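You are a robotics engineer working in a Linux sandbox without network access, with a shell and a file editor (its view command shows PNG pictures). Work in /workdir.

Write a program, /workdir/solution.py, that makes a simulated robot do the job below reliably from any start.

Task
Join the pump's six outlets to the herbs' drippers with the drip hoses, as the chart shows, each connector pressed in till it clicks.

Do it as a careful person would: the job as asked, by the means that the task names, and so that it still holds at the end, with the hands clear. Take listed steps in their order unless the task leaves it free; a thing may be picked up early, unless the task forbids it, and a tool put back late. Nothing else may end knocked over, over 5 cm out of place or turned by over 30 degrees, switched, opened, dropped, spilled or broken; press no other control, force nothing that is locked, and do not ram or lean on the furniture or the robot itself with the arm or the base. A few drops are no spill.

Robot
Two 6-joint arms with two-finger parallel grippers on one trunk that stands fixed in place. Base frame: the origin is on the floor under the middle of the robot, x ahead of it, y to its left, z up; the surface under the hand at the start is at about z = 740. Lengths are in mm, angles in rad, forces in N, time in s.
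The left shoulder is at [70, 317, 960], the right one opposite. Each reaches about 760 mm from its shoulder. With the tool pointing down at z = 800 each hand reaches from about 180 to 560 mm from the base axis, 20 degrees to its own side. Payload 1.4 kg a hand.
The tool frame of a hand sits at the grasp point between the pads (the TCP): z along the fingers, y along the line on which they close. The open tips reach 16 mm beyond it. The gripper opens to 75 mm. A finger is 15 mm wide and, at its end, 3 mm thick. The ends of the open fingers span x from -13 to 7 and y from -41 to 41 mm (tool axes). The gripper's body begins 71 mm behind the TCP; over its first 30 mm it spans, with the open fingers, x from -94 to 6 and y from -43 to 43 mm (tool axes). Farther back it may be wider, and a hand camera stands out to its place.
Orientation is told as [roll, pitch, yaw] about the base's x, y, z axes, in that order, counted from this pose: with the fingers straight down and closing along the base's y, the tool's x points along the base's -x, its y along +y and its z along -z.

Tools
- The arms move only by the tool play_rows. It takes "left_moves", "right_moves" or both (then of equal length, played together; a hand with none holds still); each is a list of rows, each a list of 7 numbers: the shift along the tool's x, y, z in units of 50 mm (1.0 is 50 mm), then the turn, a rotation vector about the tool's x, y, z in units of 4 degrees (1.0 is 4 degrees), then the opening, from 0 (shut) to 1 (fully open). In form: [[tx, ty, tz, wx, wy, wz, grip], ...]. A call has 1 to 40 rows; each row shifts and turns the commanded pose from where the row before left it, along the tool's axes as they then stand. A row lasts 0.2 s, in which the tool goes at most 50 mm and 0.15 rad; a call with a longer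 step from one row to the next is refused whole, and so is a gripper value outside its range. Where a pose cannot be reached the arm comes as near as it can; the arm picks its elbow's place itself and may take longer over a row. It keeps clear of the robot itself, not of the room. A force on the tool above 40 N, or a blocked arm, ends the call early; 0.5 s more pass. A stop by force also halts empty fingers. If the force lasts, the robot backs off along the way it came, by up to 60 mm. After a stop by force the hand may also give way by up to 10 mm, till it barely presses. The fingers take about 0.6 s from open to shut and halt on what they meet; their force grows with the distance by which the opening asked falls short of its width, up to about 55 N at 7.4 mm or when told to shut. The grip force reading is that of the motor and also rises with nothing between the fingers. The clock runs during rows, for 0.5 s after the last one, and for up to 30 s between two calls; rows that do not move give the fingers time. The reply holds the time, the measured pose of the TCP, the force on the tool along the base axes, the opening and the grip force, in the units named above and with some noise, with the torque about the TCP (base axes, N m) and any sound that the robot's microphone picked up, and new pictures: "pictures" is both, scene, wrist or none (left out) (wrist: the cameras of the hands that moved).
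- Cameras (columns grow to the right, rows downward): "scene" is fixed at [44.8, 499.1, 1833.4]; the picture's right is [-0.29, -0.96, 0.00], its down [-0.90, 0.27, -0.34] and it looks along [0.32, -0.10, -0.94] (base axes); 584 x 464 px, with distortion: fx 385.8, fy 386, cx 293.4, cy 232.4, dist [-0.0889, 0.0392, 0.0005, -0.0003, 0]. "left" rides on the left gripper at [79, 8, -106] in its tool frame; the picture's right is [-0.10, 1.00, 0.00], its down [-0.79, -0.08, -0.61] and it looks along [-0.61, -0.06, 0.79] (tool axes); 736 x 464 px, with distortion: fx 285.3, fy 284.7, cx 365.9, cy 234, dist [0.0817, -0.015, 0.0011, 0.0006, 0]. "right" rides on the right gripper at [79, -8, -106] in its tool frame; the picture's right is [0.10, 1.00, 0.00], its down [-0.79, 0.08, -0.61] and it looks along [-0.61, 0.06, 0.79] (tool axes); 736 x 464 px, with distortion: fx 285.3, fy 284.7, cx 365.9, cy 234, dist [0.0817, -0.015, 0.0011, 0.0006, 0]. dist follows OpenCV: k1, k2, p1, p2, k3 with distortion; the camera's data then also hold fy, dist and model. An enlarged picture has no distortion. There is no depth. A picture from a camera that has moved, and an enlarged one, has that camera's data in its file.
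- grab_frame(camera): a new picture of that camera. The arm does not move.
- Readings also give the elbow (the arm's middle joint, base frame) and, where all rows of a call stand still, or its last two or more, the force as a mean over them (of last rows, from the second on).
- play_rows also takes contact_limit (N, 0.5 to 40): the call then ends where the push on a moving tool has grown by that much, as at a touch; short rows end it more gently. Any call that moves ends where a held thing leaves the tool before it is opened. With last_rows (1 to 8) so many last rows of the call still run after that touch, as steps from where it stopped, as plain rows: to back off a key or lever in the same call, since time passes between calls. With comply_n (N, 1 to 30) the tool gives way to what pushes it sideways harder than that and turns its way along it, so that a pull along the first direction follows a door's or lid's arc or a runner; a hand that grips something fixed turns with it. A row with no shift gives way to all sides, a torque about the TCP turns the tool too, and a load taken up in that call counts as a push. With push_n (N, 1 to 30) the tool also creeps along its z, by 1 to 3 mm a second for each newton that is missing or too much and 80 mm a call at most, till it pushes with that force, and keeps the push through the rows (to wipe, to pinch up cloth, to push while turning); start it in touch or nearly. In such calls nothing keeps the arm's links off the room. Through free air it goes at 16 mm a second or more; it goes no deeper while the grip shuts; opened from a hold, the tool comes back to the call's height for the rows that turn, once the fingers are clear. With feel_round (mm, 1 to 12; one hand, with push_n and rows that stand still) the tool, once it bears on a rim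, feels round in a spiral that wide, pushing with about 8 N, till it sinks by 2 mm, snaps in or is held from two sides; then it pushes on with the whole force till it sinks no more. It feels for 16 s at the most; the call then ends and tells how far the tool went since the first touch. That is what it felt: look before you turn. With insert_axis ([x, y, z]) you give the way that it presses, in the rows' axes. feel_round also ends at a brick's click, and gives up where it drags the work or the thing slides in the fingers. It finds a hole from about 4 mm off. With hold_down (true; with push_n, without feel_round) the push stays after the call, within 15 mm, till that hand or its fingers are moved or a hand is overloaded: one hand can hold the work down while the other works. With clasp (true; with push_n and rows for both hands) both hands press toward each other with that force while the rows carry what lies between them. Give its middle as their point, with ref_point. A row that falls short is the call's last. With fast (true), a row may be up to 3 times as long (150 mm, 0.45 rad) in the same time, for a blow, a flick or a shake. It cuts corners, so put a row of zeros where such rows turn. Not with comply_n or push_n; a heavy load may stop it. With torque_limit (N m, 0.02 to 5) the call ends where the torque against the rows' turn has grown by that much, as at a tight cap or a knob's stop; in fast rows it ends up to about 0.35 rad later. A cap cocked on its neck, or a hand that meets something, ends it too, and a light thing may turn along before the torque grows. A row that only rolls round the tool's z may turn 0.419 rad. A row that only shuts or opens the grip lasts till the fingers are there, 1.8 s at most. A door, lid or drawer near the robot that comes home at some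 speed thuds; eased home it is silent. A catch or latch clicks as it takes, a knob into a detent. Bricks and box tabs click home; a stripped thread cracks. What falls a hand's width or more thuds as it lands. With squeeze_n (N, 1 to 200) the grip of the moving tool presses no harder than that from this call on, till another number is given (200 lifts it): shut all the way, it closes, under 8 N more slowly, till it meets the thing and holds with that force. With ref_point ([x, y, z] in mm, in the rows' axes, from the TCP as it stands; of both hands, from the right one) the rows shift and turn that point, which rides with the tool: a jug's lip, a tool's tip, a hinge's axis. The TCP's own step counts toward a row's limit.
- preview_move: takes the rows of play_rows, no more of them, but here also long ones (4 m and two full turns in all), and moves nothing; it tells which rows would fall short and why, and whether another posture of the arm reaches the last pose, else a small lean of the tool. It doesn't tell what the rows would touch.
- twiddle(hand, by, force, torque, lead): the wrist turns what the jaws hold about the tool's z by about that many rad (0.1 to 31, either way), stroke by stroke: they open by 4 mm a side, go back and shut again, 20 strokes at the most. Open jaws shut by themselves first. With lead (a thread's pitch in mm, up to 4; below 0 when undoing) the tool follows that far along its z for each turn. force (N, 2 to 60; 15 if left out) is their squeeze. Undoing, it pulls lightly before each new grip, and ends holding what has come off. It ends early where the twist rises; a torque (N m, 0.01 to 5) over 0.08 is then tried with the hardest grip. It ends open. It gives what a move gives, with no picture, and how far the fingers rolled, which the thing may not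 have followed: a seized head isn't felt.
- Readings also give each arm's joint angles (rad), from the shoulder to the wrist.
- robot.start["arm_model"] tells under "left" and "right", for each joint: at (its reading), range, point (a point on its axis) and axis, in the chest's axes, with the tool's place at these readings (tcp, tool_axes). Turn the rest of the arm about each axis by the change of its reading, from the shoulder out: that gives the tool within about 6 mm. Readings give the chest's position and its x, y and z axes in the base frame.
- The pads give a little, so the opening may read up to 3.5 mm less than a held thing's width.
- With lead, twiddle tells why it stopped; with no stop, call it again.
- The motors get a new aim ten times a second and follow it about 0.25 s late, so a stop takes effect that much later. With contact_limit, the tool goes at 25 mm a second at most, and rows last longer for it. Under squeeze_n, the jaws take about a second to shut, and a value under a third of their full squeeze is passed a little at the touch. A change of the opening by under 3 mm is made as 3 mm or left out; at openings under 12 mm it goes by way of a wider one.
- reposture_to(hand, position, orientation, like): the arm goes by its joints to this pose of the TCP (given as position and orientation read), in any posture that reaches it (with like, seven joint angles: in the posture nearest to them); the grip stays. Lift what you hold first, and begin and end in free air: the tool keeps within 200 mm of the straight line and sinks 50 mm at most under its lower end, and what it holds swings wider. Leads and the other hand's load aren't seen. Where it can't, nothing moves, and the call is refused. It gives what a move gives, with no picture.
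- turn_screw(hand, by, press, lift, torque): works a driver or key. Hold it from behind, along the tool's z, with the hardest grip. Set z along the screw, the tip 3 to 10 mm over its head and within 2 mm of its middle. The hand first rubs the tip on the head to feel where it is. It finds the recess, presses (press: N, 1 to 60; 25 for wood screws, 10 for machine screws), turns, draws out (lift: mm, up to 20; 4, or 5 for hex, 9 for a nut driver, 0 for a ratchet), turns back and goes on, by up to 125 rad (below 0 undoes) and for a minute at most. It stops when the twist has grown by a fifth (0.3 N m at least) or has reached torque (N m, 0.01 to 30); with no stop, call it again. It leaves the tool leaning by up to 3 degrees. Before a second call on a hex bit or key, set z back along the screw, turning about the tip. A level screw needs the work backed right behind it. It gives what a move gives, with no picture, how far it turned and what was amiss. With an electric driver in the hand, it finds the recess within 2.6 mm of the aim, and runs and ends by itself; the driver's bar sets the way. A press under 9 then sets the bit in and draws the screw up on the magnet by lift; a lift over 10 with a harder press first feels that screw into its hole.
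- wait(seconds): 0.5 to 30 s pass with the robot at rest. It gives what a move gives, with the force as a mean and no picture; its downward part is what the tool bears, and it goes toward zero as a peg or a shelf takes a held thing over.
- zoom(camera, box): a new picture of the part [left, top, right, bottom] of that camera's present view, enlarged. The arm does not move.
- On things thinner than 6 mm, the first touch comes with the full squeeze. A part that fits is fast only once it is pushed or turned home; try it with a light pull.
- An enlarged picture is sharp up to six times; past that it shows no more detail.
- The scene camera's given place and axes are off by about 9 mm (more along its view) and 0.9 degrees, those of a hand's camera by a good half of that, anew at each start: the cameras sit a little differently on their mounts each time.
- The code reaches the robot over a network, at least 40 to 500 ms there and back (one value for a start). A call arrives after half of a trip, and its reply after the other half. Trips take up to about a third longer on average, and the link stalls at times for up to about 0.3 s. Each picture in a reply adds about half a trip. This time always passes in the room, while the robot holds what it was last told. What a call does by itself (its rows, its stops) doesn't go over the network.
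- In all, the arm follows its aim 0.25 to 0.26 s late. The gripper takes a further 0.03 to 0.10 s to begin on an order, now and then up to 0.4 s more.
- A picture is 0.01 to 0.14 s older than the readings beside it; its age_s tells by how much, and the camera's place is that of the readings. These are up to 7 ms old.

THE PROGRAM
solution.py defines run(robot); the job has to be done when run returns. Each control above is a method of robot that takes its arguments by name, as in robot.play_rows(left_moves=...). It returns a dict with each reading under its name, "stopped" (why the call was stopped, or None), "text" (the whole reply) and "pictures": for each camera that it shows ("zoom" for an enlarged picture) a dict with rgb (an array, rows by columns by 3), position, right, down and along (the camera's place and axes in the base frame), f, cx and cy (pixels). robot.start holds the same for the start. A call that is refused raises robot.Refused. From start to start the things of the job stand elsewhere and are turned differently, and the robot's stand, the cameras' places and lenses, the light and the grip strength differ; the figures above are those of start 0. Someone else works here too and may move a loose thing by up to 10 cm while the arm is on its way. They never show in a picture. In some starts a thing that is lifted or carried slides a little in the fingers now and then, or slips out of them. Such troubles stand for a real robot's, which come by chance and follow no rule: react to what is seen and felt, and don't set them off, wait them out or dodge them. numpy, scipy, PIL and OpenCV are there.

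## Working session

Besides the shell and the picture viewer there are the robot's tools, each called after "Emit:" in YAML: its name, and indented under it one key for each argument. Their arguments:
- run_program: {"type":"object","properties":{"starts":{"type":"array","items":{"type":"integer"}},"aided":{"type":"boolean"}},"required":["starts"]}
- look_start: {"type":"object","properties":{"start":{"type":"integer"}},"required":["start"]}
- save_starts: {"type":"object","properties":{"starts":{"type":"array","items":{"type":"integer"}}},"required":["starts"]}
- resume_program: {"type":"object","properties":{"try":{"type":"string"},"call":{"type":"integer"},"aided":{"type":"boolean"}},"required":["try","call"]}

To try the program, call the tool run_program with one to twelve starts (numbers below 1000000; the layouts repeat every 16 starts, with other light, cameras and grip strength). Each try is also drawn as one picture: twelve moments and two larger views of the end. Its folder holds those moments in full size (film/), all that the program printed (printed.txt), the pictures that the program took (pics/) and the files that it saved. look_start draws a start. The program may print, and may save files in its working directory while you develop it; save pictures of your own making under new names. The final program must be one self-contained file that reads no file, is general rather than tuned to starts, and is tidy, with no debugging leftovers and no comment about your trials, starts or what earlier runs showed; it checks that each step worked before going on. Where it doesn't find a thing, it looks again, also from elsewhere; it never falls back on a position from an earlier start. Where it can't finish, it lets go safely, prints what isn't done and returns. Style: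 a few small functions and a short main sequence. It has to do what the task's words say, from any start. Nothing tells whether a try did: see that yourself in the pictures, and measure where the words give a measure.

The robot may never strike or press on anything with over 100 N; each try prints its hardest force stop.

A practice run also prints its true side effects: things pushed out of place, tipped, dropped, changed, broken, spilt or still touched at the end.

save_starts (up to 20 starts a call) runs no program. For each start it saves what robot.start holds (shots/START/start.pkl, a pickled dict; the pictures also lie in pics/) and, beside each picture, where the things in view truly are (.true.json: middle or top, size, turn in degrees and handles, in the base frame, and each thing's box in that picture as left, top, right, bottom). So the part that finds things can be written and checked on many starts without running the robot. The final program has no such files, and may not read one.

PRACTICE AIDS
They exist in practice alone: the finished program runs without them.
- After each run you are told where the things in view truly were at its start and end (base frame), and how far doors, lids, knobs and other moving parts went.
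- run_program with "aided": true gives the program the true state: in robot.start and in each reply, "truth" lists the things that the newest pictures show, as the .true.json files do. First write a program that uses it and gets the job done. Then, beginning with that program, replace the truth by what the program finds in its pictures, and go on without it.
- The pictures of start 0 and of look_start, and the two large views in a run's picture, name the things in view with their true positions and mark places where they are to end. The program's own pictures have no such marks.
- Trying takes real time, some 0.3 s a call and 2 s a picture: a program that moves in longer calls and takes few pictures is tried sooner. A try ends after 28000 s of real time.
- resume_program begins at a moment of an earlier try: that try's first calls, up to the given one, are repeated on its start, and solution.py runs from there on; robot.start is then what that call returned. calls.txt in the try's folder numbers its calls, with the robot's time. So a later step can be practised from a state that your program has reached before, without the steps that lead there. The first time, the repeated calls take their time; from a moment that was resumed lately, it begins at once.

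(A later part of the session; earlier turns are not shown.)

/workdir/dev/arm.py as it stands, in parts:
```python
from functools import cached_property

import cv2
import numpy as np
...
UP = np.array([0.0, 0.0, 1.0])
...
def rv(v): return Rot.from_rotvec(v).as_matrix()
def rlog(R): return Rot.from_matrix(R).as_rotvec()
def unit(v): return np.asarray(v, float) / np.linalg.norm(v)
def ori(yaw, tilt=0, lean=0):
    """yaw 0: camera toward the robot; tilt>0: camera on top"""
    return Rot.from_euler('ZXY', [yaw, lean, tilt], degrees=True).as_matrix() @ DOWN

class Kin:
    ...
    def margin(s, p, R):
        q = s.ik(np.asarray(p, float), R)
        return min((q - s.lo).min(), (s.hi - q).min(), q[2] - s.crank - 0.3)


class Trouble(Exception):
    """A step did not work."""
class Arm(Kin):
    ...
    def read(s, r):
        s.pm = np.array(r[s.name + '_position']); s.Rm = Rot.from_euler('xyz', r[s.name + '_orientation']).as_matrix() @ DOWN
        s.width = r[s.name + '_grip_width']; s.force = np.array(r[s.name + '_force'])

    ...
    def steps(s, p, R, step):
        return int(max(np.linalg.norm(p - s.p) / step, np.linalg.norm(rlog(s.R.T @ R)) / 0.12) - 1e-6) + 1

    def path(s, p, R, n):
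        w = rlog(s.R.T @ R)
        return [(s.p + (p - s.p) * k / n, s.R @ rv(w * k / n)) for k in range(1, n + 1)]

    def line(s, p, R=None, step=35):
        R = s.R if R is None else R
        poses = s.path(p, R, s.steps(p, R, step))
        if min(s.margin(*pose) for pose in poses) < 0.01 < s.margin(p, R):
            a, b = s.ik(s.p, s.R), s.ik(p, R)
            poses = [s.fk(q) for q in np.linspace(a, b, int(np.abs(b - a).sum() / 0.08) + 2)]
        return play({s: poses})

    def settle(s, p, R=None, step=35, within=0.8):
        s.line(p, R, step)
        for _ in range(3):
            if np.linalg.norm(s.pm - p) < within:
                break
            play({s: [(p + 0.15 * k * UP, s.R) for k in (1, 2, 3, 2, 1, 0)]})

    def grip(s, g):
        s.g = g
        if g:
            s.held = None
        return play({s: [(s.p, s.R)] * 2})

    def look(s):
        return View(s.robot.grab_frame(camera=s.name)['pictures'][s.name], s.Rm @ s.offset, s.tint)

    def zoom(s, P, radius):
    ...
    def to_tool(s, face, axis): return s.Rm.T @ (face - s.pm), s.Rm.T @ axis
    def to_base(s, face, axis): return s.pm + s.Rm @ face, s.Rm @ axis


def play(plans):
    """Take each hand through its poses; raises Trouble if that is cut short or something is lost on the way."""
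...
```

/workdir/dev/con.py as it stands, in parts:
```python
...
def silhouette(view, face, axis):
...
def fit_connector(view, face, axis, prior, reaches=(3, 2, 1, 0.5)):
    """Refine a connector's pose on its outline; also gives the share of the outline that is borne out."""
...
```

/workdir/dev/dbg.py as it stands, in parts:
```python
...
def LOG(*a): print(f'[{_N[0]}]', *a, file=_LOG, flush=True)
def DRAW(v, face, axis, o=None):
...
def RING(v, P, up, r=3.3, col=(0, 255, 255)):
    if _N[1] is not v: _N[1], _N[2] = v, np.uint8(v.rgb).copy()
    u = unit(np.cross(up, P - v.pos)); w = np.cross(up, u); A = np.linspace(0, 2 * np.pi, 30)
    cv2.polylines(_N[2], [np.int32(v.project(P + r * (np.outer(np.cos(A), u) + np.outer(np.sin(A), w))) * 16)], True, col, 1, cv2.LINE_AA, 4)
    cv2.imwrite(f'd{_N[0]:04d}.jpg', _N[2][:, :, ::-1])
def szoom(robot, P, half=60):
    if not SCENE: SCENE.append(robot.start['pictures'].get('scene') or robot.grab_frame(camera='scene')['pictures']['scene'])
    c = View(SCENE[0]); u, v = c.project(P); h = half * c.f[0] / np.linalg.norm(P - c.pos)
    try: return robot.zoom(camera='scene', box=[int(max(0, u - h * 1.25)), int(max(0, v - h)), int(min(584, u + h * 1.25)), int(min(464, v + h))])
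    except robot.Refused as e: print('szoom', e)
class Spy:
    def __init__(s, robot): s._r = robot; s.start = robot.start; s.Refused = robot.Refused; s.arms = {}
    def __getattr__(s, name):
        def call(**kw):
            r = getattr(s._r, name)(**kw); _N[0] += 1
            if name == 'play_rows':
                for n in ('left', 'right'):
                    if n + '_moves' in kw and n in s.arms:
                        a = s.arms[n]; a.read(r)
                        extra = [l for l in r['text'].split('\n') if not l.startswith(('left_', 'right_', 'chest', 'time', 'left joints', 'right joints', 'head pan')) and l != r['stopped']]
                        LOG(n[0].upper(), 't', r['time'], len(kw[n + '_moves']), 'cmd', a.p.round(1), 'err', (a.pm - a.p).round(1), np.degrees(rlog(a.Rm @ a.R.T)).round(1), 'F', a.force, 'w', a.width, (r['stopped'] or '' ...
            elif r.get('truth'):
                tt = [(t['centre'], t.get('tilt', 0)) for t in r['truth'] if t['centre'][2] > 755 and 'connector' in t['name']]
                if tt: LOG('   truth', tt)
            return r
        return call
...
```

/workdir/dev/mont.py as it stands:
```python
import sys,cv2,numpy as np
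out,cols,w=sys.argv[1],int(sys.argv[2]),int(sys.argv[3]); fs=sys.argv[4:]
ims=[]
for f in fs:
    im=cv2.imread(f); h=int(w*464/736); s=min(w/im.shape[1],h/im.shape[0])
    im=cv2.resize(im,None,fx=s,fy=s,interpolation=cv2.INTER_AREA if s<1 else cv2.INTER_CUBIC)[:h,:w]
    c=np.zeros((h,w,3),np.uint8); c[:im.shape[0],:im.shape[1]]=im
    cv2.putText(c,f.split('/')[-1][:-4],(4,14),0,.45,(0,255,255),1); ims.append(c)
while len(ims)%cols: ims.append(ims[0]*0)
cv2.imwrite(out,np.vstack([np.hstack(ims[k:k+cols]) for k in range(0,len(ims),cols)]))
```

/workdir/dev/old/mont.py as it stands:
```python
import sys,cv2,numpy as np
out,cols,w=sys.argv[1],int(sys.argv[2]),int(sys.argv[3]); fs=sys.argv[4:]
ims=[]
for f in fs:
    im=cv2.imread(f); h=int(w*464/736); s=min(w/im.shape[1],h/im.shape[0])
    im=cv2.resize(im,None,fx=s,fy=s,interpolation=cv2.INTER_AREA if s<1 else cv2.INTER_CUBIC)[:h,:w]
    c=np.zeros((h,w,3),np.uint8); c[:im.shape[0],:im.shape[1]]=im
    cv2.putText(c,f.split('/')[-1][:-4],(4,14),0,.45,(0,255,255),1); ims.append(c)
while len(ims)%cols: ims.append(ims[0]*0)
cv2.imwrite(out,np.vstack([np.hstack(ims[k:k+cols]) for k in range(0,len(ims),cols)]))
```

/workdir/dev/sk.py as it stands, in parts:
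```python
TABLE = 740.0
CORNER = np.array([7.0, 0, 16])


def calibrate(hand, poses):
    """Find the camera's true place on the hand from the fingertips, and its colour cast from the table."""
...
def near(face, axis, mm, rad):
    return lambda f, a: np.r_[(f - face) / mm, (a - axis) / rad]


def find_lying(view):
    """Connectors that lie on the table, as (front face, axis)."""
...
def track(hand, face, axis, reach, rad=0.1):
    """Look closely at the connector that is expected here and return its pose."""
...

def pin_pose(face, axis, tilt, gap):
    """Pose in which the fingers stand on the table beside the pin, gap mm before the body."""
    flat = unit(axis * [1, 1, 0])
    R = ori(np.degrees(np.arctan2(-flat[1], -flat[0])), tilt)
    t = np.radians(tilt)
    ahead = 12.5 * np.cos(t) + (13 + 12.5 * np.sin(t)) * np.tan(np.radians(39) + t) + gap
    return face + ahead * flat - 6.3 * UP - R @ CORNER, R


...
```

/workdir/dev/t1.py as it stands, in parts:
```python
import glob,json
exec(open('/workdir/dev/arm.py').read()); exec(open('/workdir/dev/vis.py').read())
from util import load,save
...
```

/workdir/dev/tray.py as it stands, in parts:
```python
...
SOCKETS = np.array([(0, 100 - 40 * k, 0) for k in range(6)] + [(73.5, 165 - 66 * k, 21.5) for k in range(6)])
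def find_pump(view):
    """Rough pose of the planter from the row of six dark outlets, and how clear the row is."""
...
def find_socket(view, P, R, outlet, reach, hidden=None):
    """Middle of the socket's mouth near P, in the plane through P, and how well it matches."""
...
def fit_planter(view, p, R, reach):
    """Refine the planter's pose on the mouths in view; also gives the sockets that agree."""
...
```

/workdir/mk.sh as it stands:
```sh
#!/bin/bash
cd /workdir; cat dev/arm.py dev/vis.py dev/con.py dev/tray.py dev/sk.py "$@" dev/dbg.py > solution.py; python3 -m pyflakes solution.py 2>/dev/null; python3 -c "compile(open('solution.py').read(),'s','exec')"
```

```bash
cd /workdir && python3 - <<'E'
s=open('dev/sk.py').read()
i=s.index("def pin_pose(")
s=s[:i]+'''def heading(v):
    return np.degrees(np.arctan2(v[1], v[0]))


def toward(yaw):
    return rv(np.radians(yaw) * UP)[:, 0]


def pin_pose(face, axis, tilt, gap=4):
    """Pose in which the fingers stand on the table beside the pin, gap mm before the body."""
    R, t = ori(heading(-axis), tilt), np.radians(tilt)
    ahead = 12.5 * np.cos(t) + (13 + 12.5 * np.sin(t)) * np.tan(np.radians(39) + t) + gap
    return face + ahead * toward(heading(axis)) - 6.3 * UP - R @ CORNER, R


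def waist_pose(face, axis, tilt, sense):
    """Pose in which the fingers stand beside the middle of a lying connector."""
    R = ori(heading(sense * axis), tilt)
    return face - 12 * axis - 5 * UP - R @ [1.5, 0, 14], R


def rear_pose(face, axis, side):
    """Pose in which the fingers hold the body from behind."""
    y = unit(side - axis * (axis @ side))
    z = rv(-np.radians(SLANT) * y) @ axis
    R = np.c_[np.cross(y, z), y, z]
    return face - 5.5 * axis - R @ [1.5, 0, 16], R


def reach_down(hand, face, axis, grasp):
    """Bring the open fingers down round a lying connector, looking again on the way."""
    for height, reach in ((70, 30), (18, 10)):
        p, R = grasp(face, axis)
        hand.line(p + height * UP, R)
        face, axis = track(hand, face, axis, reach, 0.2)
    return face, axis


def pick_pin(hand, face, axis, tilt):
    hand.g = 26
    face, axis = reach_down(hand, face, axis, lambda f, a: pin_pose(f, a, tilt))
    hand.g = 16
    hand.settle(*pin_pose(face, axis, tilt), step=8, within=1.5)
    face, axis = track(hand, face, axis, 5)
    hand.grip(9)
    hand.settle(*pin_pose(face, axis, tilt, -1), step=3, within=1.5)
    hand.grip(0)
    hand.held = hand.to_tool(face, axis)
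    if not 2 < hand.width < 7:
        hand.grip(26)
        raise Trouble('the pin was missed')
    hand.line(hand.p + 40 * UP, step=15)


def pick_waist(hand, face, axis, tilt, sense):
    hand.g = 28
    face, axis = reach_down(hand, face, axis, lambda f, a: waist_pose(f, a, tilt, sense))
    hand.settle(*waist_pose(face, axis, tilt, sense), step=8, within=2)
    hand.grip(0)
    hand.held = hand.to_tool(face, axis)
    hand.line(hand.p + 40 * UP, step=15)


def hand_over(right, left):
    """The left hand takes, from behind, the connector that the right one holds out by its pin."""
    face, axis = right.to_base(*right.held)
    left.g = 36
    for back, reach in ((70, 50), (30, 12), (0, 5), (0, 5)):
        p, R = rear_pose(face, axis, right.Rm[:, 1])
        left.settle(p - back * R @ [-0.3, 0, 1], R, step=35 if back > 40 else 10, within=1 + back)
        face, axis = track(left, face, axis, reach)
    held = left.to_tool(face, axis); LOG('held', held)
    left.grip(0)
    if not 10 < left.width < 16:
        left.grip(36)
        raise Trouble('the body was missed')
    left.held = held
    right.grip(22)
    right.line(right.p + 25 * axis - 15 * right.R[:, 2], step=15)
    right.line(right.p - 50 * right.R[:, 2])


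def upright(hand, up, yaw):
    """Orientation in which the held connector points straight down."""
    axis = hand.held[1]
    R = ori(yaw, -np.degrees(np.arctan2(axis[0], axis[2])))
    return rv(np.cross(R @ axis, -up)) @ R


def poke(hand, tip, goal, up):
    """Lower the pin at goal; tells whether it went into a hole."""
    def off(): return hand.pm + hand.Rm @ tip - goal
    hand.line(goal + 1.5 * up - hand.R @ tip, step=2)
    for k in range(8):
        miss = off() - up * (up @ off())
        if np.linalg.norm(miss) < 0.5:
            break
        hand.line(hand.p - 0.35 * miss + up * np.clip(1.2 - up @ off(), -0.3, 0.6))
    rest = hand.force @ up
    LOG('poke from', off())
    hand.line(hand.p - 3 * up, step=1)
    for _ in range(10):
        LOG('   at', off(), round(hand.force @ up - rest, 1))
        if up @ off() < -4.5:
            return True
        if hand.force @ up - rest > 9:
            break
        hand.line(hand.p - 1.2 * up)
    return up @ off() < -3


def aim(hand, mouth, R, outlet, yaw):
    """Set the pin into the socket."""
    up = R[:, 2]
    def pin(): return hand.held[0] + 11 * hand.held[1] + 0.01 * (hand.lens.pos - hand.held[0])
    for attempt in range(8):
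        turn = upright(hand, up, yaw)
        hand.line(mouth + 6 * up - turn @ pin(), turn, step=3 if attempt else 15)
        face, axis = hand.to_base(*hand.held)
        view = hand.zoom(mouth + 14 * up, 24)
        f, a, score = fit_connector(view, face, axis, near(face, axis, 1, 0.05))
        LOG('held', hand.to_tool(f, a), score); DRAW(view, f, a, view.dbg)
        if not attempt:
            found, score = find_socket(view, mouth, R, outlet, 5, cv2.dilate(silhouette(view, f, a), np.ones((9, 9))))
            LOG('socket', mouth, found - mouth, score); RING(view, found, up)
            if score > 0.5:
                mouth = found
        if poke(hand, pin(), mouth, up):
            return mouth, pin()
        T = hand.pm + hand.Rm @ pin()
        view = hand.zoom(mouth + 12 * up, 22)
        found, score = find_socket(view, T, R, outlet, 4, cv2.dilate(silhouette(view, *hand.to_base(*hand.held)), np.ones((9, 9))))
        LOG('missed by', T - found, score, 'goal shift', found - mouth); RING(view, found, up); DRAW(view, *hand.to_base(*hand.held))
        hand.line(hand.p + 5 * up, step=2)
        mouth = mouth + 0.7 * (found - mouth - up * (up @ (found - mouth)))
    raise Trouble('the pin did not find its socket')


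def press(hand, up):
    """Push till the connector clicks, then take the load off; tells whether it clicked."""
    clicked = False
    for _ in range(25):
        reply = hand.line(hand.p - 1.5 * up + 0.15 * (hand.force - up * (up @ hand.force)))
        clicked = 'snap' in str(reply.get('heard'))
        if clicked or hand.force @ up > 32:
            break
    hand.line(hand.pm - 1 * up, step=3)
    return clicked


def plug(hand, mouth, R, outlet, yaw):
    aim(hand, mouth, R, outlet, yaw)
    for _ in range(4):
        clicked, held = press(hand, R[:, 2]), hand.held
        hand.grip(26)
        if clicked:
            hand.line(hand.p + 50 * R[:, 2], step=15)
            return
        hand.grip(0)
        hand.held = held
    raise Trouble('the connector did not click')
'''
s=s.replace("CORNER = np.array([7.0, 0, 16])\n","CORNER = np.array([7.0, 0, 16])\nSLANT = 18\n")
open('dev/sk.py','w').write(s)
E
cat > dev/job.py <<'E'


class Planter:
    """The tray with the pump and the pots, and the chart behind it."""

    def __init__(s, left):
        left.g = 75
        for x, y in ((230, 330), (290, 260), (290, 400), (200, 280), (330, 330)):
            left.line(np.array([x, y, 1010]), ori(0, -15))
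            view = left.look()
            score, p, R = find_pump(view)
            p, R, agreed = fit_planter(view, p, R, 8)
            LOG('pump', score, p, np.degrees(rlog(R)), agreed)
            if len(agreed) >= 8:
                break
        else:
            raise Trouble('the pump is not to be seen')
        left.g = 50
        left.line(p + [-20, 0, 90], ori(0, -SLANT))
        s.p, s.R, agreed = fit_planter(left.look(), p, R, 15)
        LOG('pump', s.p, np.degrees(rlog(s.R)), agreed)
        s.flat = rv(np.radians(heading(s.R[:, 0])) * UP)
        s.mouths = {}

    def spot(s, back, left, height):
        return s.p * [1, 1, 0] + s.flat @ [back, left, TABLE + height]

    def room(s, p, R):
        """How far a hand in this pose stays from the pots and the chart."""
        parts = np.array([(88, 0, -118), (-94, 43, -71), (-94, -43, -71), (6, 43, -71), (6, -43, -71), (-44, 45, -166), (-44, -45, -166)])
        back, left, height = ((p + parts @ R.T - s.spot(0, 0, 0)) @ s.flat).T
        top = np.interp(back, [-110, -20, 60, 230, 340, 450], [0, 90, 110, 110, 255, 0])
        return np.maximum(np.abs(left) - 205, height - top).min()

    def survey(s, left, socket, yaw):
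        """Note where the socket's mouth seems to be for a hand that is about to plug it."""
        mouth, R = s.p + s.R @ SOCKETS[socket], ori(yaw, -SLANT)
        left.line(mouth + [0, 0, 75 - SOCKETS[socket, 2]], R)
        p, R, agreed = fit_planter(left.look(), s.p, s.R, 15)
        LOG('survey', socket, yaw, p + R @ SOCKETS[socket] - mouth, np.degrees(rlog(R)), agreed)
        s.mouths[socket] = p + R @ SOCKETS[socket], R, socket < 6, yaw


def together(*goals):
    n = max(hand.steps(p, R, 30) for hand, p, R in goals)
    play({hand: hand.path(p, R, n) for hand, p, R in goals})


def look_over(hand, spot, yaw, radius=130):
    """Enlarged picture of the table round the spot."""
    p = spot - 140 * toward(yaw) + 190 * UP
    hand.line(p, max((ori(yaw, tilt) for tilt in (10, 0, -10, -20)), key=lambda R: min(hand.margin(p, R), 0.1)))
    return hand.zoom(spot, radius)


def ease(hand, planter, p, R):
    return min(hand.margin(p, R), hand.margin(p + 70 * UP, R), planter.room(p, R) / 100 - 0.05, 0.3)


def swing(hand, azimuth):
    """Pose that carries a hanging hose high above everything."""
    return hand.base + 400 * toward(azimuth) + 330 * UP, ori(azimuth, -85)


def shift_hose(hand, planter, connectors):
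    """Move a hose to where the right hand can take it by a pin."""
    options = [(*c, tilt, sense) for c in connectors for tilt in (-10, -30, -45) for sense in (1, -1)]
    pick_waist(hand, *max(options, key=lambda o: ease(hand, planter, *waist_pose(*o)) + 0.1 * o[3] - np.linalg.norm(o[0] - hand.base) / 2000))
    R = ori(-75, -45)
    p = max((planter.spot(back, left, 16) for back in range(20, 160, 20) for left in range(-520, -380, 20)),
            key=lambda p: min(hand.margin(p, R), hand.margin(p + 150 * UP, R), 0.15) - p[1] / 2000)
    if hand.name == 'left':
        hand.line(*swing(hand, heading(hand.p - hand.base)))
        for azimuth in np.linspace(heading(hand.p - hand.base), heading(p - hand.base), 4)[1:]:
            hand.line(*swing(hand, azimuth))
    else:
        hand.line(hand.p + 200 * UP)
    hand.line(p + 280 * UP, ori(-65, -60))
    hand.line(p + 150 * UP, R)
    hand.line(p + 12 * UP, R, step=20)
    hand.grip(40)
    hand.line(p + 150 * UP, R)
    hand.line(p + 280 * UP, ori(-65, -60))


def park(hand):
    hand.line(hand.base + [250, -40, 80], ori(0, -35))


def fetch(right, left, planter):
    """Get one end of a loose hose into the right hand, or bring a hose within its reach."""
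    park(left)
    right.g = left.g = 75
    for hand, back, side, yaw in ((right, 50, -400, 45), (right, 190, -360, 45), (left, 120, 440, 50)):
        if hand is left:
            park(right)
            left.line(planter.spot(0, 330, 290), ori(yaw, -35))
        view = look_over(hand, planter.spot(back, side, 0), yaw)
        connectors = find_lying(view)
        for c in connectors: LOG('lying', c); DRAW(view, *c)
        if connectors:
            break
    else:
        raise Trouble('no loose hose is to be seen')
    best = max(((*c, tilt) for c in connectors for tilt in (-32, -20)), key=lambda o: ease(right, planter, *pin_pose(*o)) - o[2] / 200)
    LOG('best', best, ease(right, planter, *pin_pose(*best)))
    if hand is right and ease(right, planter, *pin_pose(*best)) > 0.05:
        pick_pin(right, *best)
    else:
        shift_hose(hand, planter, connectors)


def meeting(right, left, end):
    """Pose in which the right hand holds out a connector whose hose leads to the given place."""
    face, axis = right.held
    def pose(yaw, slope, distance):
        R = ori(yaw, slope - np.degrees(np.arctan2(axis[0], axis[2])))
        return np.r_[end[:2], TABLE + 195] - distance * toward(yaw) - R @ face, R
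    def merit(option):
        p, R = pose(*option)
        q, S = rear_pose(p + R @ face, R @ axis, R[:, 1])
        return min(right.margin(p, R), left.margin(q, S), left.margin(q - 70 * S @ [-0.3, 0, 1], S), 0.2) - abs(option[2] - 170) / 1000 - abs(option[1] - 40) / 500
    best = max(product(range(50, 111, 10), (30, 40, 50), range(110, 211, 20)), key=merit)
    LOG('meeting', best, merit(best))
    return pose(*best)


def pass_first_end(right, left, planter):
    right.line(np.r_[right.p[:2], TABLE + 250])
    right.line(*meeting(right, left, planter.spot(60, -250, 0)))
    hand_over(right, left)


def take_second_end(right, left, planter):
    """The left hand trails the hanging end over the table, and the right hand picks it up."""
    spot = planter.spot(40, -450, 0)
    spot[0] = np.clip(spot[0], 320, 400)
    right.g = 75
    right.line(spot + [-60, -170, 190], ori(70, 0))
    before = find_lying(right.zoom(spot, 130))
    start = spot + [0, 150, 0]
    left.line(left.p + [-20, 30, 70], ori(20, -20))
    left.line(start + 250 * UP, ori(-85, -25))
    left.line(start + 190 * UP, ori(-90, -15))
    left.line(start + [0, 90, 120], ori(-90, 0), step=15)
    view = right.zoom(spot, 130)
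    right.look()
    new = [c for c in find_lying(view) if all(np.linalg.norm(c[0] - old[0]) > 8 for old in before)]
    for c in new: LOG('new', c); DRAW(view, *c)
    if not new:
        raise Trouble('the second end is not to be seen')
    pick_pin(right, *min(new, key=lambda c: np.linalg.norm(c[0] - spot)), -32)


def plug_first_end(right, left, planter, socket):
    mouth, R, _, yaw = planter.mouths[socket]
    p, S = meeting(right, left, mouth)
    turn = ori(yaw, -SLANT)
    together((left, np.r_[left.p[:2], TABLE + 220], ori(-70, -SLANT)), (right, np.r_[right.p[:2], TABLE + 200] + [0, 40, 0], right.R))
    together((left, np.r_[mouth[:2], TABLE + 220], turn), (right, p, S))
    plug(left, *planter.mouths[socket])
    left.line(np.r_[left.p[:2], TABLE + 270])


def plug_second_end(right, left, planter, socket):
    mouth, R, _, yaw = planter.mouths[socket]
    right.line(right.p + [0, -100, 60])
    left.line(left.p + 50 * UP, ori(heading(-left.R[:, 0]), -10))
    left.line(np.r_[mouth[:2], TABLE + 240], ori(yaw, -SLANT))
    right.look()
    plug(left, *planter.mouths[socket])
    left.line(np.r_[left.p[:2], TABLE + 270])


def run(robot):
    left, right = Arm(robot, 'left'), Arm(robot, 'right')
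    calibrate(right, [(np.array([300 - 12 * k, -80 - 25 * k, 930]), ori(10 + 15 * k, 0)) for k in range(5)])
    calibrate(left, [(np.array([300 - 12 * k, 560 + 15 * k, 930]), ori(35 + 15 * k, 0)) for k in range(5)])
    planter = Planter(left)
    pairs = [(1, 6), (0, 7), (4, 8), (2, 9), (5, 10), (3, 11)]
    for outlet, dripper in pairs:
        planter.survey(left, dripper, -30)
    for outlet, dripper in pairs:
        planter.survey(left, outlet, np.clip(heading(planter.flat @ (SOCKETS[dripper] - SOCKETS[outlet])), -50, 50))
    STATE(left, right, planter)
    for outlet, dripper in pairs[:NH]:
        for _ in range(3):
            if not right.held:
                fetch(right, left, planter)
        pass_first_end(right, left, planter); SCN(robot)
        take_second_end(right, left, planter); SCN(robot)
        plug_first_end(right, left, planter, dripper); SCN(robot)
        hand_over(right, left); SCN(robot)
        plug_second_end(right, left, planter, outlet); right.look(); park(left); SCN(robot)
NH = 2
E
python3 - <<'E'
s=open('/workdir/dev/arm.py').read()
s=s.replace("from functools import cached_property\n","from functools import cached_property\nfrom itertools import product\n")
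open('/workdir/dev/arm.py','w').write(s)
s=open('/workdir/dev/dbg.py').read()
s=s.replace("class Spy:","""def SCN(robot): szoom(robot, np.array([370, 180, 850]), 260)
def STATE(left, right, planter):
    import pickle
    pickle.dump(dict(left=(left.offset, left.tint), right=(right.offset, right.tint), planter=planter.__dict__), open('state.pkl', 'wb'))
class Spy:""")
open('/workdir/dev/dbg.py','w').write(s)
E
./mk.sh dev/job.py
```

```text
(no output)
```

Emit:
run_program:
  starts: [3,10,6]

```text
start 3: the program ran to its end; ended at 103 s after 80 calls; force stops 0; side effects: dp hose1 a is still touched; dp hose1 is still touched; picture: runs/020_start3/film.png
truly, at the start (base frame, mm): drip hose middle [426.0, -112.0, 742.0]; hose connector middle [342.0, -157.0, 747.0], turned 104.0 degrees; hose connector middle [331.0, -118.0, 747.0], turned -72.0 degrees; drip hose middle [427.0, 619.0, 744.0]; hose connector middle [386.0, 705.0, 747.0], turned 11.0 degrees; hose connector middle [424.0, 715.0, 747.0], turned 15.0 degrees; drip hose middle [482.0, 613.0, 742.0]; hose connector middle [460.0, 706.0, 747.0], turned -2.0 degrees; hose connector middle [500.0, 706.0, 747.0], turned -177.0 degrees; drip hose middle [556.0, 624.0, 742.0]; hose connector middle [534.0, 716.0, 747.0], turned -1.0 degrees; hose connector middle [574.0, 717.0, 747.0], turned -176.0 degrees; drip hose middle [547.0, 64.0, 745.0]; hose connector middle [475.0, 3.0, 747.0], turned -60.0 degrees; hose connector middle [454.0, 37.0, 747.0], turned 123.0 degrees; drip hose middle [590.0, -178.0, 742.0]
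truly, at the end (base frame, mm): drip hose middle [377.0, -40.0, 866.0]; hose connector middle [392.0, 65.0, 851.0], turned -76.0 degrees; hose connector middle [421.0, -65.0, 760.0], turned 172.0 degrees; drip hose middle [427.0, 619.0, 744.0]; hose connector middle [386.0, 705.0, 747.0], turned 11.0 degrees; hose connector middle [424.0, 715.0, 747.0], turned 15.0 degrees; drip hose middle [482.0, 613.0, 742.0]; hose connector middle [460.0, 706.0, 747.0], turned -2.0 degrees; hose connector middle [500.0, 706.0, 747.0], turned -177.0 degrees; drip hose middle [556.0, 624.0, 742.0]; hose connector middle [534.0, 716.0, 747.0], turned -1.0 degrees; hose connector middle [574.0, 717.0, 747.0], turned -176.0 degrees; drip hose middle [547.0, 64.0, 745.0]; hose connector middle [475.0, 3.0, 747.0], turned -60.0 degrees; hose connector middle [454.0, 37.0, 747.0], turned 123.0 degrees; drip hose middle [590.0, -178.0, 742.0]
 in line
    return play({s: poses})
  File "solution.py", line 128, in play
    raise Trouble(trouble)
<run_path>.Trouble: the right hand fell short

start 10: the program ran to its end; ended at 40 s after 41 calls; force stops 0; side effects: none; picture: runs/020_start10/film.png
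truly, at the start (base frame, mm): drip hose middle [367.0, -82.0, 745.0]; hose connector middle [276.0, -115.0, 747.0], turned 93.0 degrees; hose connector middle [273.0, -75.0, 747.0], turned 95.0 degrees; drip hose middle [356.0, 638.0, 742.0]; hose connector middle [320.0, 727.0, 747.0], turned 8.0 degrees; hose connector middle [360.0, 734.0, 747.0], turned -167.0 degrees; drip hose middle [430.0, 661.0, 742.0]; hose connector middle [405.0, 753.0, 747.0], turned 1.0 degrees; hose connector middle [445.0, 755.0, 747.0], turned -174.0 degrees; drip hose middle [507.0, 677.0, 742.0]; hose connector middle [487.0, 771.0, 747.0], turned -2.0 degrees; hose connector middle [527.0, 771.0, 747.0], turned -177.0 degrees; drip hose middle [410.0, -57.0, 743.0]; hose connector middle [322.0, -18.0, 747.0], turned 50.0 degrees; hose connector middle [346.0, 14.0, 747.0], turned -125.0 degrees; drip hose middle [469.0, -134.0, 743.0]
truly, at the end (base frame, mm): drip hose middle [367.0, -82.0, 745.0]; hose connector middle [276.0, -115.0, 747.0], turned 93.0 degrees; hose connector middle [273.0, -75.0, 747.0], turned 95.0 degrees; drip hose middle [356.0, 638.0, 742.0]; hose connector middle [320.0, 727.0, 747.0], turned 8.0 degrees; hose connector middle [360.0, 734.0, 747.0], turned -167.0 degrees; drip hose middle [430.0, 661.0, 742.0]; hose connector middle [405.0, 753.0, 747.0], turned 1.0 degrees; hose connector middle [445.0, 755.0, 747.0], turned -174.0 degrees; drip hose middle [507.0, 677.0, 742.0]; hose connector middle [487.0, 771.0, 747.0], turned -2.0 degrees; hose connector middle [527.0, 771.0, 747.0], turned -177.0 degrees; drip hose middle [410.0, -57.0, 743.0]; hose connector middle [322.0, -18.0, 747.0], turned 50.0 degrees; hose connector middle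 [346.0, 14.0, 747.0], turned -125.0 degrees; drip hose middle [469.0, -134.0, 743.0]
^^^
  File "solution.py", line 409, in track
    raise Trouble('a connector is not where it was')
<run_path>.Trouble: a connector is not where it was

start 6: the program ran to its end; ended at 40 s after 31 calls; force stops 0; side effects: none; picture: runs/020_start6/film.png
truly, at the start (base frame, mm): drip hose middle [323.0, -15.0, 742.0]; hose connector middle [240.0, -62.0, 747.0], turned 105.0 degrees; hose connector middle [228.0, -24.0, 747.0], turned -70.0 degrees; drip hose middle [303.0, 720.0, 742.0]; hose connector middle [278.0, 812.0, 747.0], turned 1.0 degrees; hose connector middle [318.0, 814.0, 747.0], turned -174.0 degrees; drip hose middle [382.0, 723.0, 743.0]; hose connector middle [358.0, 815.0, 747.0], turned -1.0 degrees; hose connector middle [398.0, 817.0, 747.0], turned -168.0 degrees; drip hose middle [436.0, 726.0, 743.0]; hose connector middle [442.0, 821.0, 747.0], turned 163.0 degrees; hose connector middle [480.0, 810.0, 747.0], turned 168.0 degrees; drip hose middle [460.0, 132.0, 742.0]; hose connector middle [379.0, 82.0, 747.0], turned 107.0 degrees; hose connector middle [365.0, 120.0, 747.0], turned -68.0 degrees; drip hose middle [412.0, -69.0, 742.0]
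truly, at the end (base frame, mm): drip hose middle [323.0, -15.0, 742.0]; hose connector middle [240.0, -62.0, 747.0], turned 105.0 degrees; hose connector middle [228.0, -24.0, 747.0], turned -70.0 degrees; drip hose middle [303.0, 720.0, 742.0]; hose connector middle [278.0, 812.0, 747.0], turned 1.0 degrees; hose connector middle [318.0, 814.0, 747.0], turned -174.0 degrees; drip hose middle [382.0, 723.0, 743.0]; hose connector middle [358.0, 815.0, 747.0], turned -1.0 degrees; hose connector middle [398.0, 817.0, 747.0], turned -168.0 degrees; drip hose middle [436.0, 726.0, 743.0]; hose connector middle [442.0, 821.0, 747.0], turned 163.0 degrees; hose connector middle [480.0, 810.0, 747.0], turned 168.0 degrees; drip hose middle [460.0, 132.0, 742.0]; hose connector middle [365.0, 120.0, 747.0], turned -68.0 degrees; drip hose middle [412.0, -69.0, 742.0]; hose connector middle [321.0, -98.0, 747.0], turned 94.0 degrees
, in line
    return play({s: poses})
  File "solution.py", line 128, in play
    raise Trouble(trouble)
<run_path>.Trouble: the left hand fell short
```

```bash
cd /workdir; cut -c1-260 runs/020_start3/log.txt | grep -v "^\[[0-9]*\] [LR] t .*w [0-9.]*  *$" | grep -v "^  " ; echo; cut -c1-260 runs/020_start10/log.txt | grep -v "^\[[0-9]*\] [LR] t .*w [0-9.]*  *$"| grep -v "^  "; echo;  cut -c1-300 runs/020_start6/log.txt | grep -v "^\[[0-9]*\] [LR] t .*w [0-9.]*  *$"| grep -v "^  "
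```

```text
[10] pump 0.45051563 [338.24 284.21 780.76] [1.01 0.74 3.15] [ 0  1  2  3  4  5  6  7  8  9 10 11]
[12] pump [333.74 279.78 773.6 ] [0.8  1.32 2.93] [8]
[14] survey 6 -30 [11.89  6.57 -3.49] [0.16 1.73 3.12] [10 11]
[16] survey 7 -30 [13.25 12.37 -0.78] [1.01 1.74 3.05] [ 8 11]
[18] survey 8 -30 [9.73 6.25 3.29] [0.51 1.24 3.84] [9]
[20] survey 9 -30 [0. 0. 0.] [0.8  1.32 2.93] []
[22] survey 10 -30 [-1.04 -0.48 -0.51] [0.88 1.34 2.74] [11]
[24] survey 11 -30 [0. 0. 0.] [0.8  1.32 2.93] []
[26] survey 1 50.0 [ 8.71 16.01 -6.48] [-2.4   1.63 -2.56] [6 9]
[28] survey 0 2.160143650241977 [-8.    3.86  1.16] [0.84 1.02 3.5 ] [7 8]
[30] survey 4 50.0 [16.81  9.84 -8.37] [3.3  2.31 8.58] [ 6  8 10]
[32] survey 2 -32.855307449445256 [-0.94  0.3  -1.61] [1.03 1.48 2.83] [10]
[34] survey 5 3.7191162924789367 [1.81 7.96 6.8 ] [0.33 0.72 3.75] [9]
[36] survey 3 -50.0 [-0.76 -6.2   1.14] [1.04 1.17 2.34] [8]
[39] lying (array([ 340.62, -149.71,  748.16]), array([-0.95, -0.3 , -0.04]))
[39] lying (array([ 328.53, -112.05,  749.28]), array([-0.95, -0.31, -0.03]))
[39] lying (array([471.43,  12.37, 757.51]), array([-0.83, -0.55, -0.04]))
[39] lying (array([450.78,  47.39, 755.19]), array([-0.82, -0.58, -0.03]))
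[39] best (array([ 340.62, -149.71,  748.16]), array([-0.95, -0.3 , -0.04]), -32) 0.3
[41] fit [ 338.4  -144.74  757.33] [-0.96 -0.27 -0.11] moved [-2.22  4.97  9.17] 0.86
[43] fit [ 332.78 -145.77  758.31] [-0.96 -0.28 -0.09] moved [-5.63 -1.04  0.98] 0.92
[46] fit [ 332.18 -146.53  758.74] [-0.96 -0.28 -0.09] moved [-0.6  -0.76  0.43] 0.88
[51] meeting (70, 50, 110) 0.11254598771229925
[54] fit [370.48 -68.66 910.27] [-0.35 -0.69 -0.63] moved [  1.48   2.24 -24.44] 0.84
[56] fit [372.76 -71.75 911.34] [-0.36 -0.7  -0.61] moved [ 2.28 -3.1   1.07] 0.81
[61] fit [374.22 -74.18 912.16] [-0.36 -0.71 -0.61] moved [ 1.46 -2.43  0.82] 0.81
[66] fit [374.49 -73.66 911.78] [-0.36 -0.71 -0.6 ] moved [ 0.27  0.52 -0.38] 0.82
[66] held (array([ 2.5 ,  0.21, 22.67]), array([0.32, 0.  , 0.95]))
[79] new (array([428.52, -48.43, 755.27]), array([-0.02,  1.  , -0.08]))
[80] R t 103.2 24 cmd [428.2 -30.5 836.2] err [ -38.  -127.3   39.8] [ 3.1 18.  63.8] F [-0.8 -0.7 -0.3] w 26.0  ['right hand out of reach, approached as far as the arm can: row 15 (row 15: the arm would meet the other arm; short by 13.0 mm and 0.105 rad)']
[80] Traceback (most recent call last):
<run_path>.Trouble: the right hand fell short


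[10] pump 0.45294294 [319.27 289.29 794.82] [-0.15 -4.41 -1.49] [ 0  1  2  3  4  5  6  7  8  9 10 11]
[12] pump [316.89 288.72 794.28] [-0.33 -4.51 -1.69] [ 0  1  2  3  4  5  6  7  9 10 11]
[14] survey 6 -30 [-2.94  2.42 -0.58] [-0.1  -4.27 -1.75] [ 0  1  2  3  4  5  6  7  8  9 10 11]
[16] survey 7 -30 [-1.77  2.63 -0.63] [-0.23 -4.39 -1.59] [ 1  2  3  4  5  6  7  8  9 10 11]
[18] survey 8 -30 [-0.54  1.41 -0.99] [-0.42 -4.41 -1.61] [ 2  3  4  5  7  8  9 10 11]
[20] survey 9 -30 [ 0.4   1.29 -1.36] [-0.67 -4.35 -1.56] [ 4  5  8  9 10 11]
[22] survey 10 -30 [ 1.39 -0.38 -1.71] [-0.8  -4.49 -1.52] [ 5  9 10 11]
[24] survey 11 -30 [ 4.37 -2.01 -4.62] [ 3.26 -4.68 -5.1 ] [ 9 11]
[26] survey 1 50.0 [-1.31  3.36  0.1 ] [ 0.39 -4.71 -1.55] [0 1 2 3 6 7 8 9]
[28] survey 0 -2.456782422405468 [-2.28  2.54  0.11] [-0.09 -4.47 -1.53] [ 0  1  2  3  4  5  6  7  9 10 11]
[30] survey 4 50.0 [ 0.22  1.16 -0.81] [-0.16 -4.7  -1.56] [ 0  1  2  3  4  5  8  9 10 11]
[32] survey 2 -37.4722335220927 [-1.37  0.51 -0.25] [-0.51 -3.99 -1.53] [0 1 2 3 4 5 7 8 9]
[34] survey 5 -0.897809780168508 [ 1.12 -1.34 -0.49] [-0.65 -4.44 -1.56] [ 0  1  2  3  4  5  7  8  9 10]
[36] survey 3 -50.0 [-1.07 -0.7  -0.45] [-0.74 -3.89 -1.63] [ 2  3  4  5  7  8  9 10 11]
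[39] lying (array([ 260.77, -107.14,  746.87]), array([-1.  , -0.08,  0.01]))
[39] lying (array([ 358.65, -142.75,  746.36]), array([-1.  ,  0.02,  0.01]))
[39] lying (array([ 357.19, -105.89,  752.16]), array([-1.  ,  0.  ,  0.02]))
[39] lying (array([306.87,  -5.57, 752.75]), array([-0.79,  0.62, -0.  ]))
[39] lying (array([331.87,  27.91, 751.54]), array([-0.78,  0.62, -0.  ]))
[39] best (array([ 260.77, -107.14,  746.87]), array([-1.  , -0.08,  0.01]), -32) 0.3
[41] fit [ 245.88 -139.77  729.9 ] [-1.   -0.08  0.01] moved [-14.89 -32.63 -16.98] 0.0
[41] Traceback (most recent call last):
<run_path>.Trouble: a connector is not where it was


[10] pump 0.4564099 [242.83 388.23 789.64] [-1.47  0.13 -2.55] [ 0  1  2  3  4  5  6  7  8  9 10 11]
[12] pump [253.25 388.01 790.75] [-2.14 -0.74 -2.62] [ 0  1  2  3  4  5  6  7  8  9 10 11]
[14] survey 6 -30 [ 2.04  2.22 11.9 ] [-2.06 -1.68 -2.38] [ 0  1  2  4  6  7  8  9 10 11]
[16] survey 7 -30 [1.36 2.38 8.82] [-1.93 -1.19 -2.54] [ 1  2  6  7  8  9 10 11]
[18] survey 8 -30 [0.32 2.96 5.77] [-1.72 -0.82 -2.63] [ 3  4  7  8  9 10 11]
[20] survey 9 -30 [-0.75  4.68  2.51] [-1.36 -0.29 -2.77] [ 4  5  8  9 10 11]
[22] survey 10 -30 [-1.31  7.66 -0.02] [-0.76 -1.04 -2.71] [ 9 10 11]
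[24] survey 11 -30 [-1.61 11.05 -2.76] [-1.13 -0.8  -3.39] [10 11]
[26] survey 1 50.0 [2.   0.78 3.15] [-2.52 -1.13 -2.64] [0 1 2 6 7 8 9]
[28] survey 0 -3.3888770341622805 [3.16 0.61 5.97] [-2.31 -1.47 -2.52] [ 0  1  2  3  4  6  7  9 10]
[30] survey 4 49.07049535017875 [-2.28  4.81 -1.53] [-1.67  0.06 -2.7 ] [ 0  1  2  3  4  5  8  9 10 11]
[31] L t 40.3 13 cmd [254.2 408.  865. ] err [ -3.8 -63.5   1.9] [ 0.2 -0.1 70.8] F [-1.  -0.7  0.4] w 50.0  ["left hand out of reach, approached as far as the arm can: row 3 (row 3: the arm would meet the robot's body; short by 3.0 mm and 0.052 rad)"]
[31] Traceback (most recent call last):
<run_path>.Trouble: the left hand fell short
```

```bash
cd /workdir && ls runs/020_start3/pics | grep png | tr '\n' ' '; ls runs/020_start10/pics | grep png | tail -3; P=runs/020_start3/pics; python3 dev/mont.py tmp/m.jpg 3 620 $(ls $P/*left.png | sed -n '3p;5p') runs/020_start3/d0039.jpg runs/020_start3/d0054.jpg $(ls $P/*zoom.png | tail -3) $(ls $P/*right.png | tail -1) runs/020_start10/d0039.jpg runs/020_start10/d0041.jpg $(ls runs/020_start6/pics/*left.png | sed -n '3p;9p')
```

```text
000_left.png 000_right.png 000_scene.png 002_zoom.png 004_zoom.png 007_zoom.png 009_zoom.png 011_left.png 014_left.png 016_left.png 018_left.png 021_left.png 023_left.png 025_left.png 027_left.png 030_left.png 032_left.png 034_left.png 037_left.png 040_left.png 042_left.png 046_zoom.png 048_zoom.png 051_zoom.png 054_zoom.png 064_zoom.png 067_zoom.png 073_zoom.png 079_zoom.png 085_zoom.png 087_zoom.png 094_zoom.png 095_right.png 041_left.png
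045_zoom.png
047_zoom.png
```

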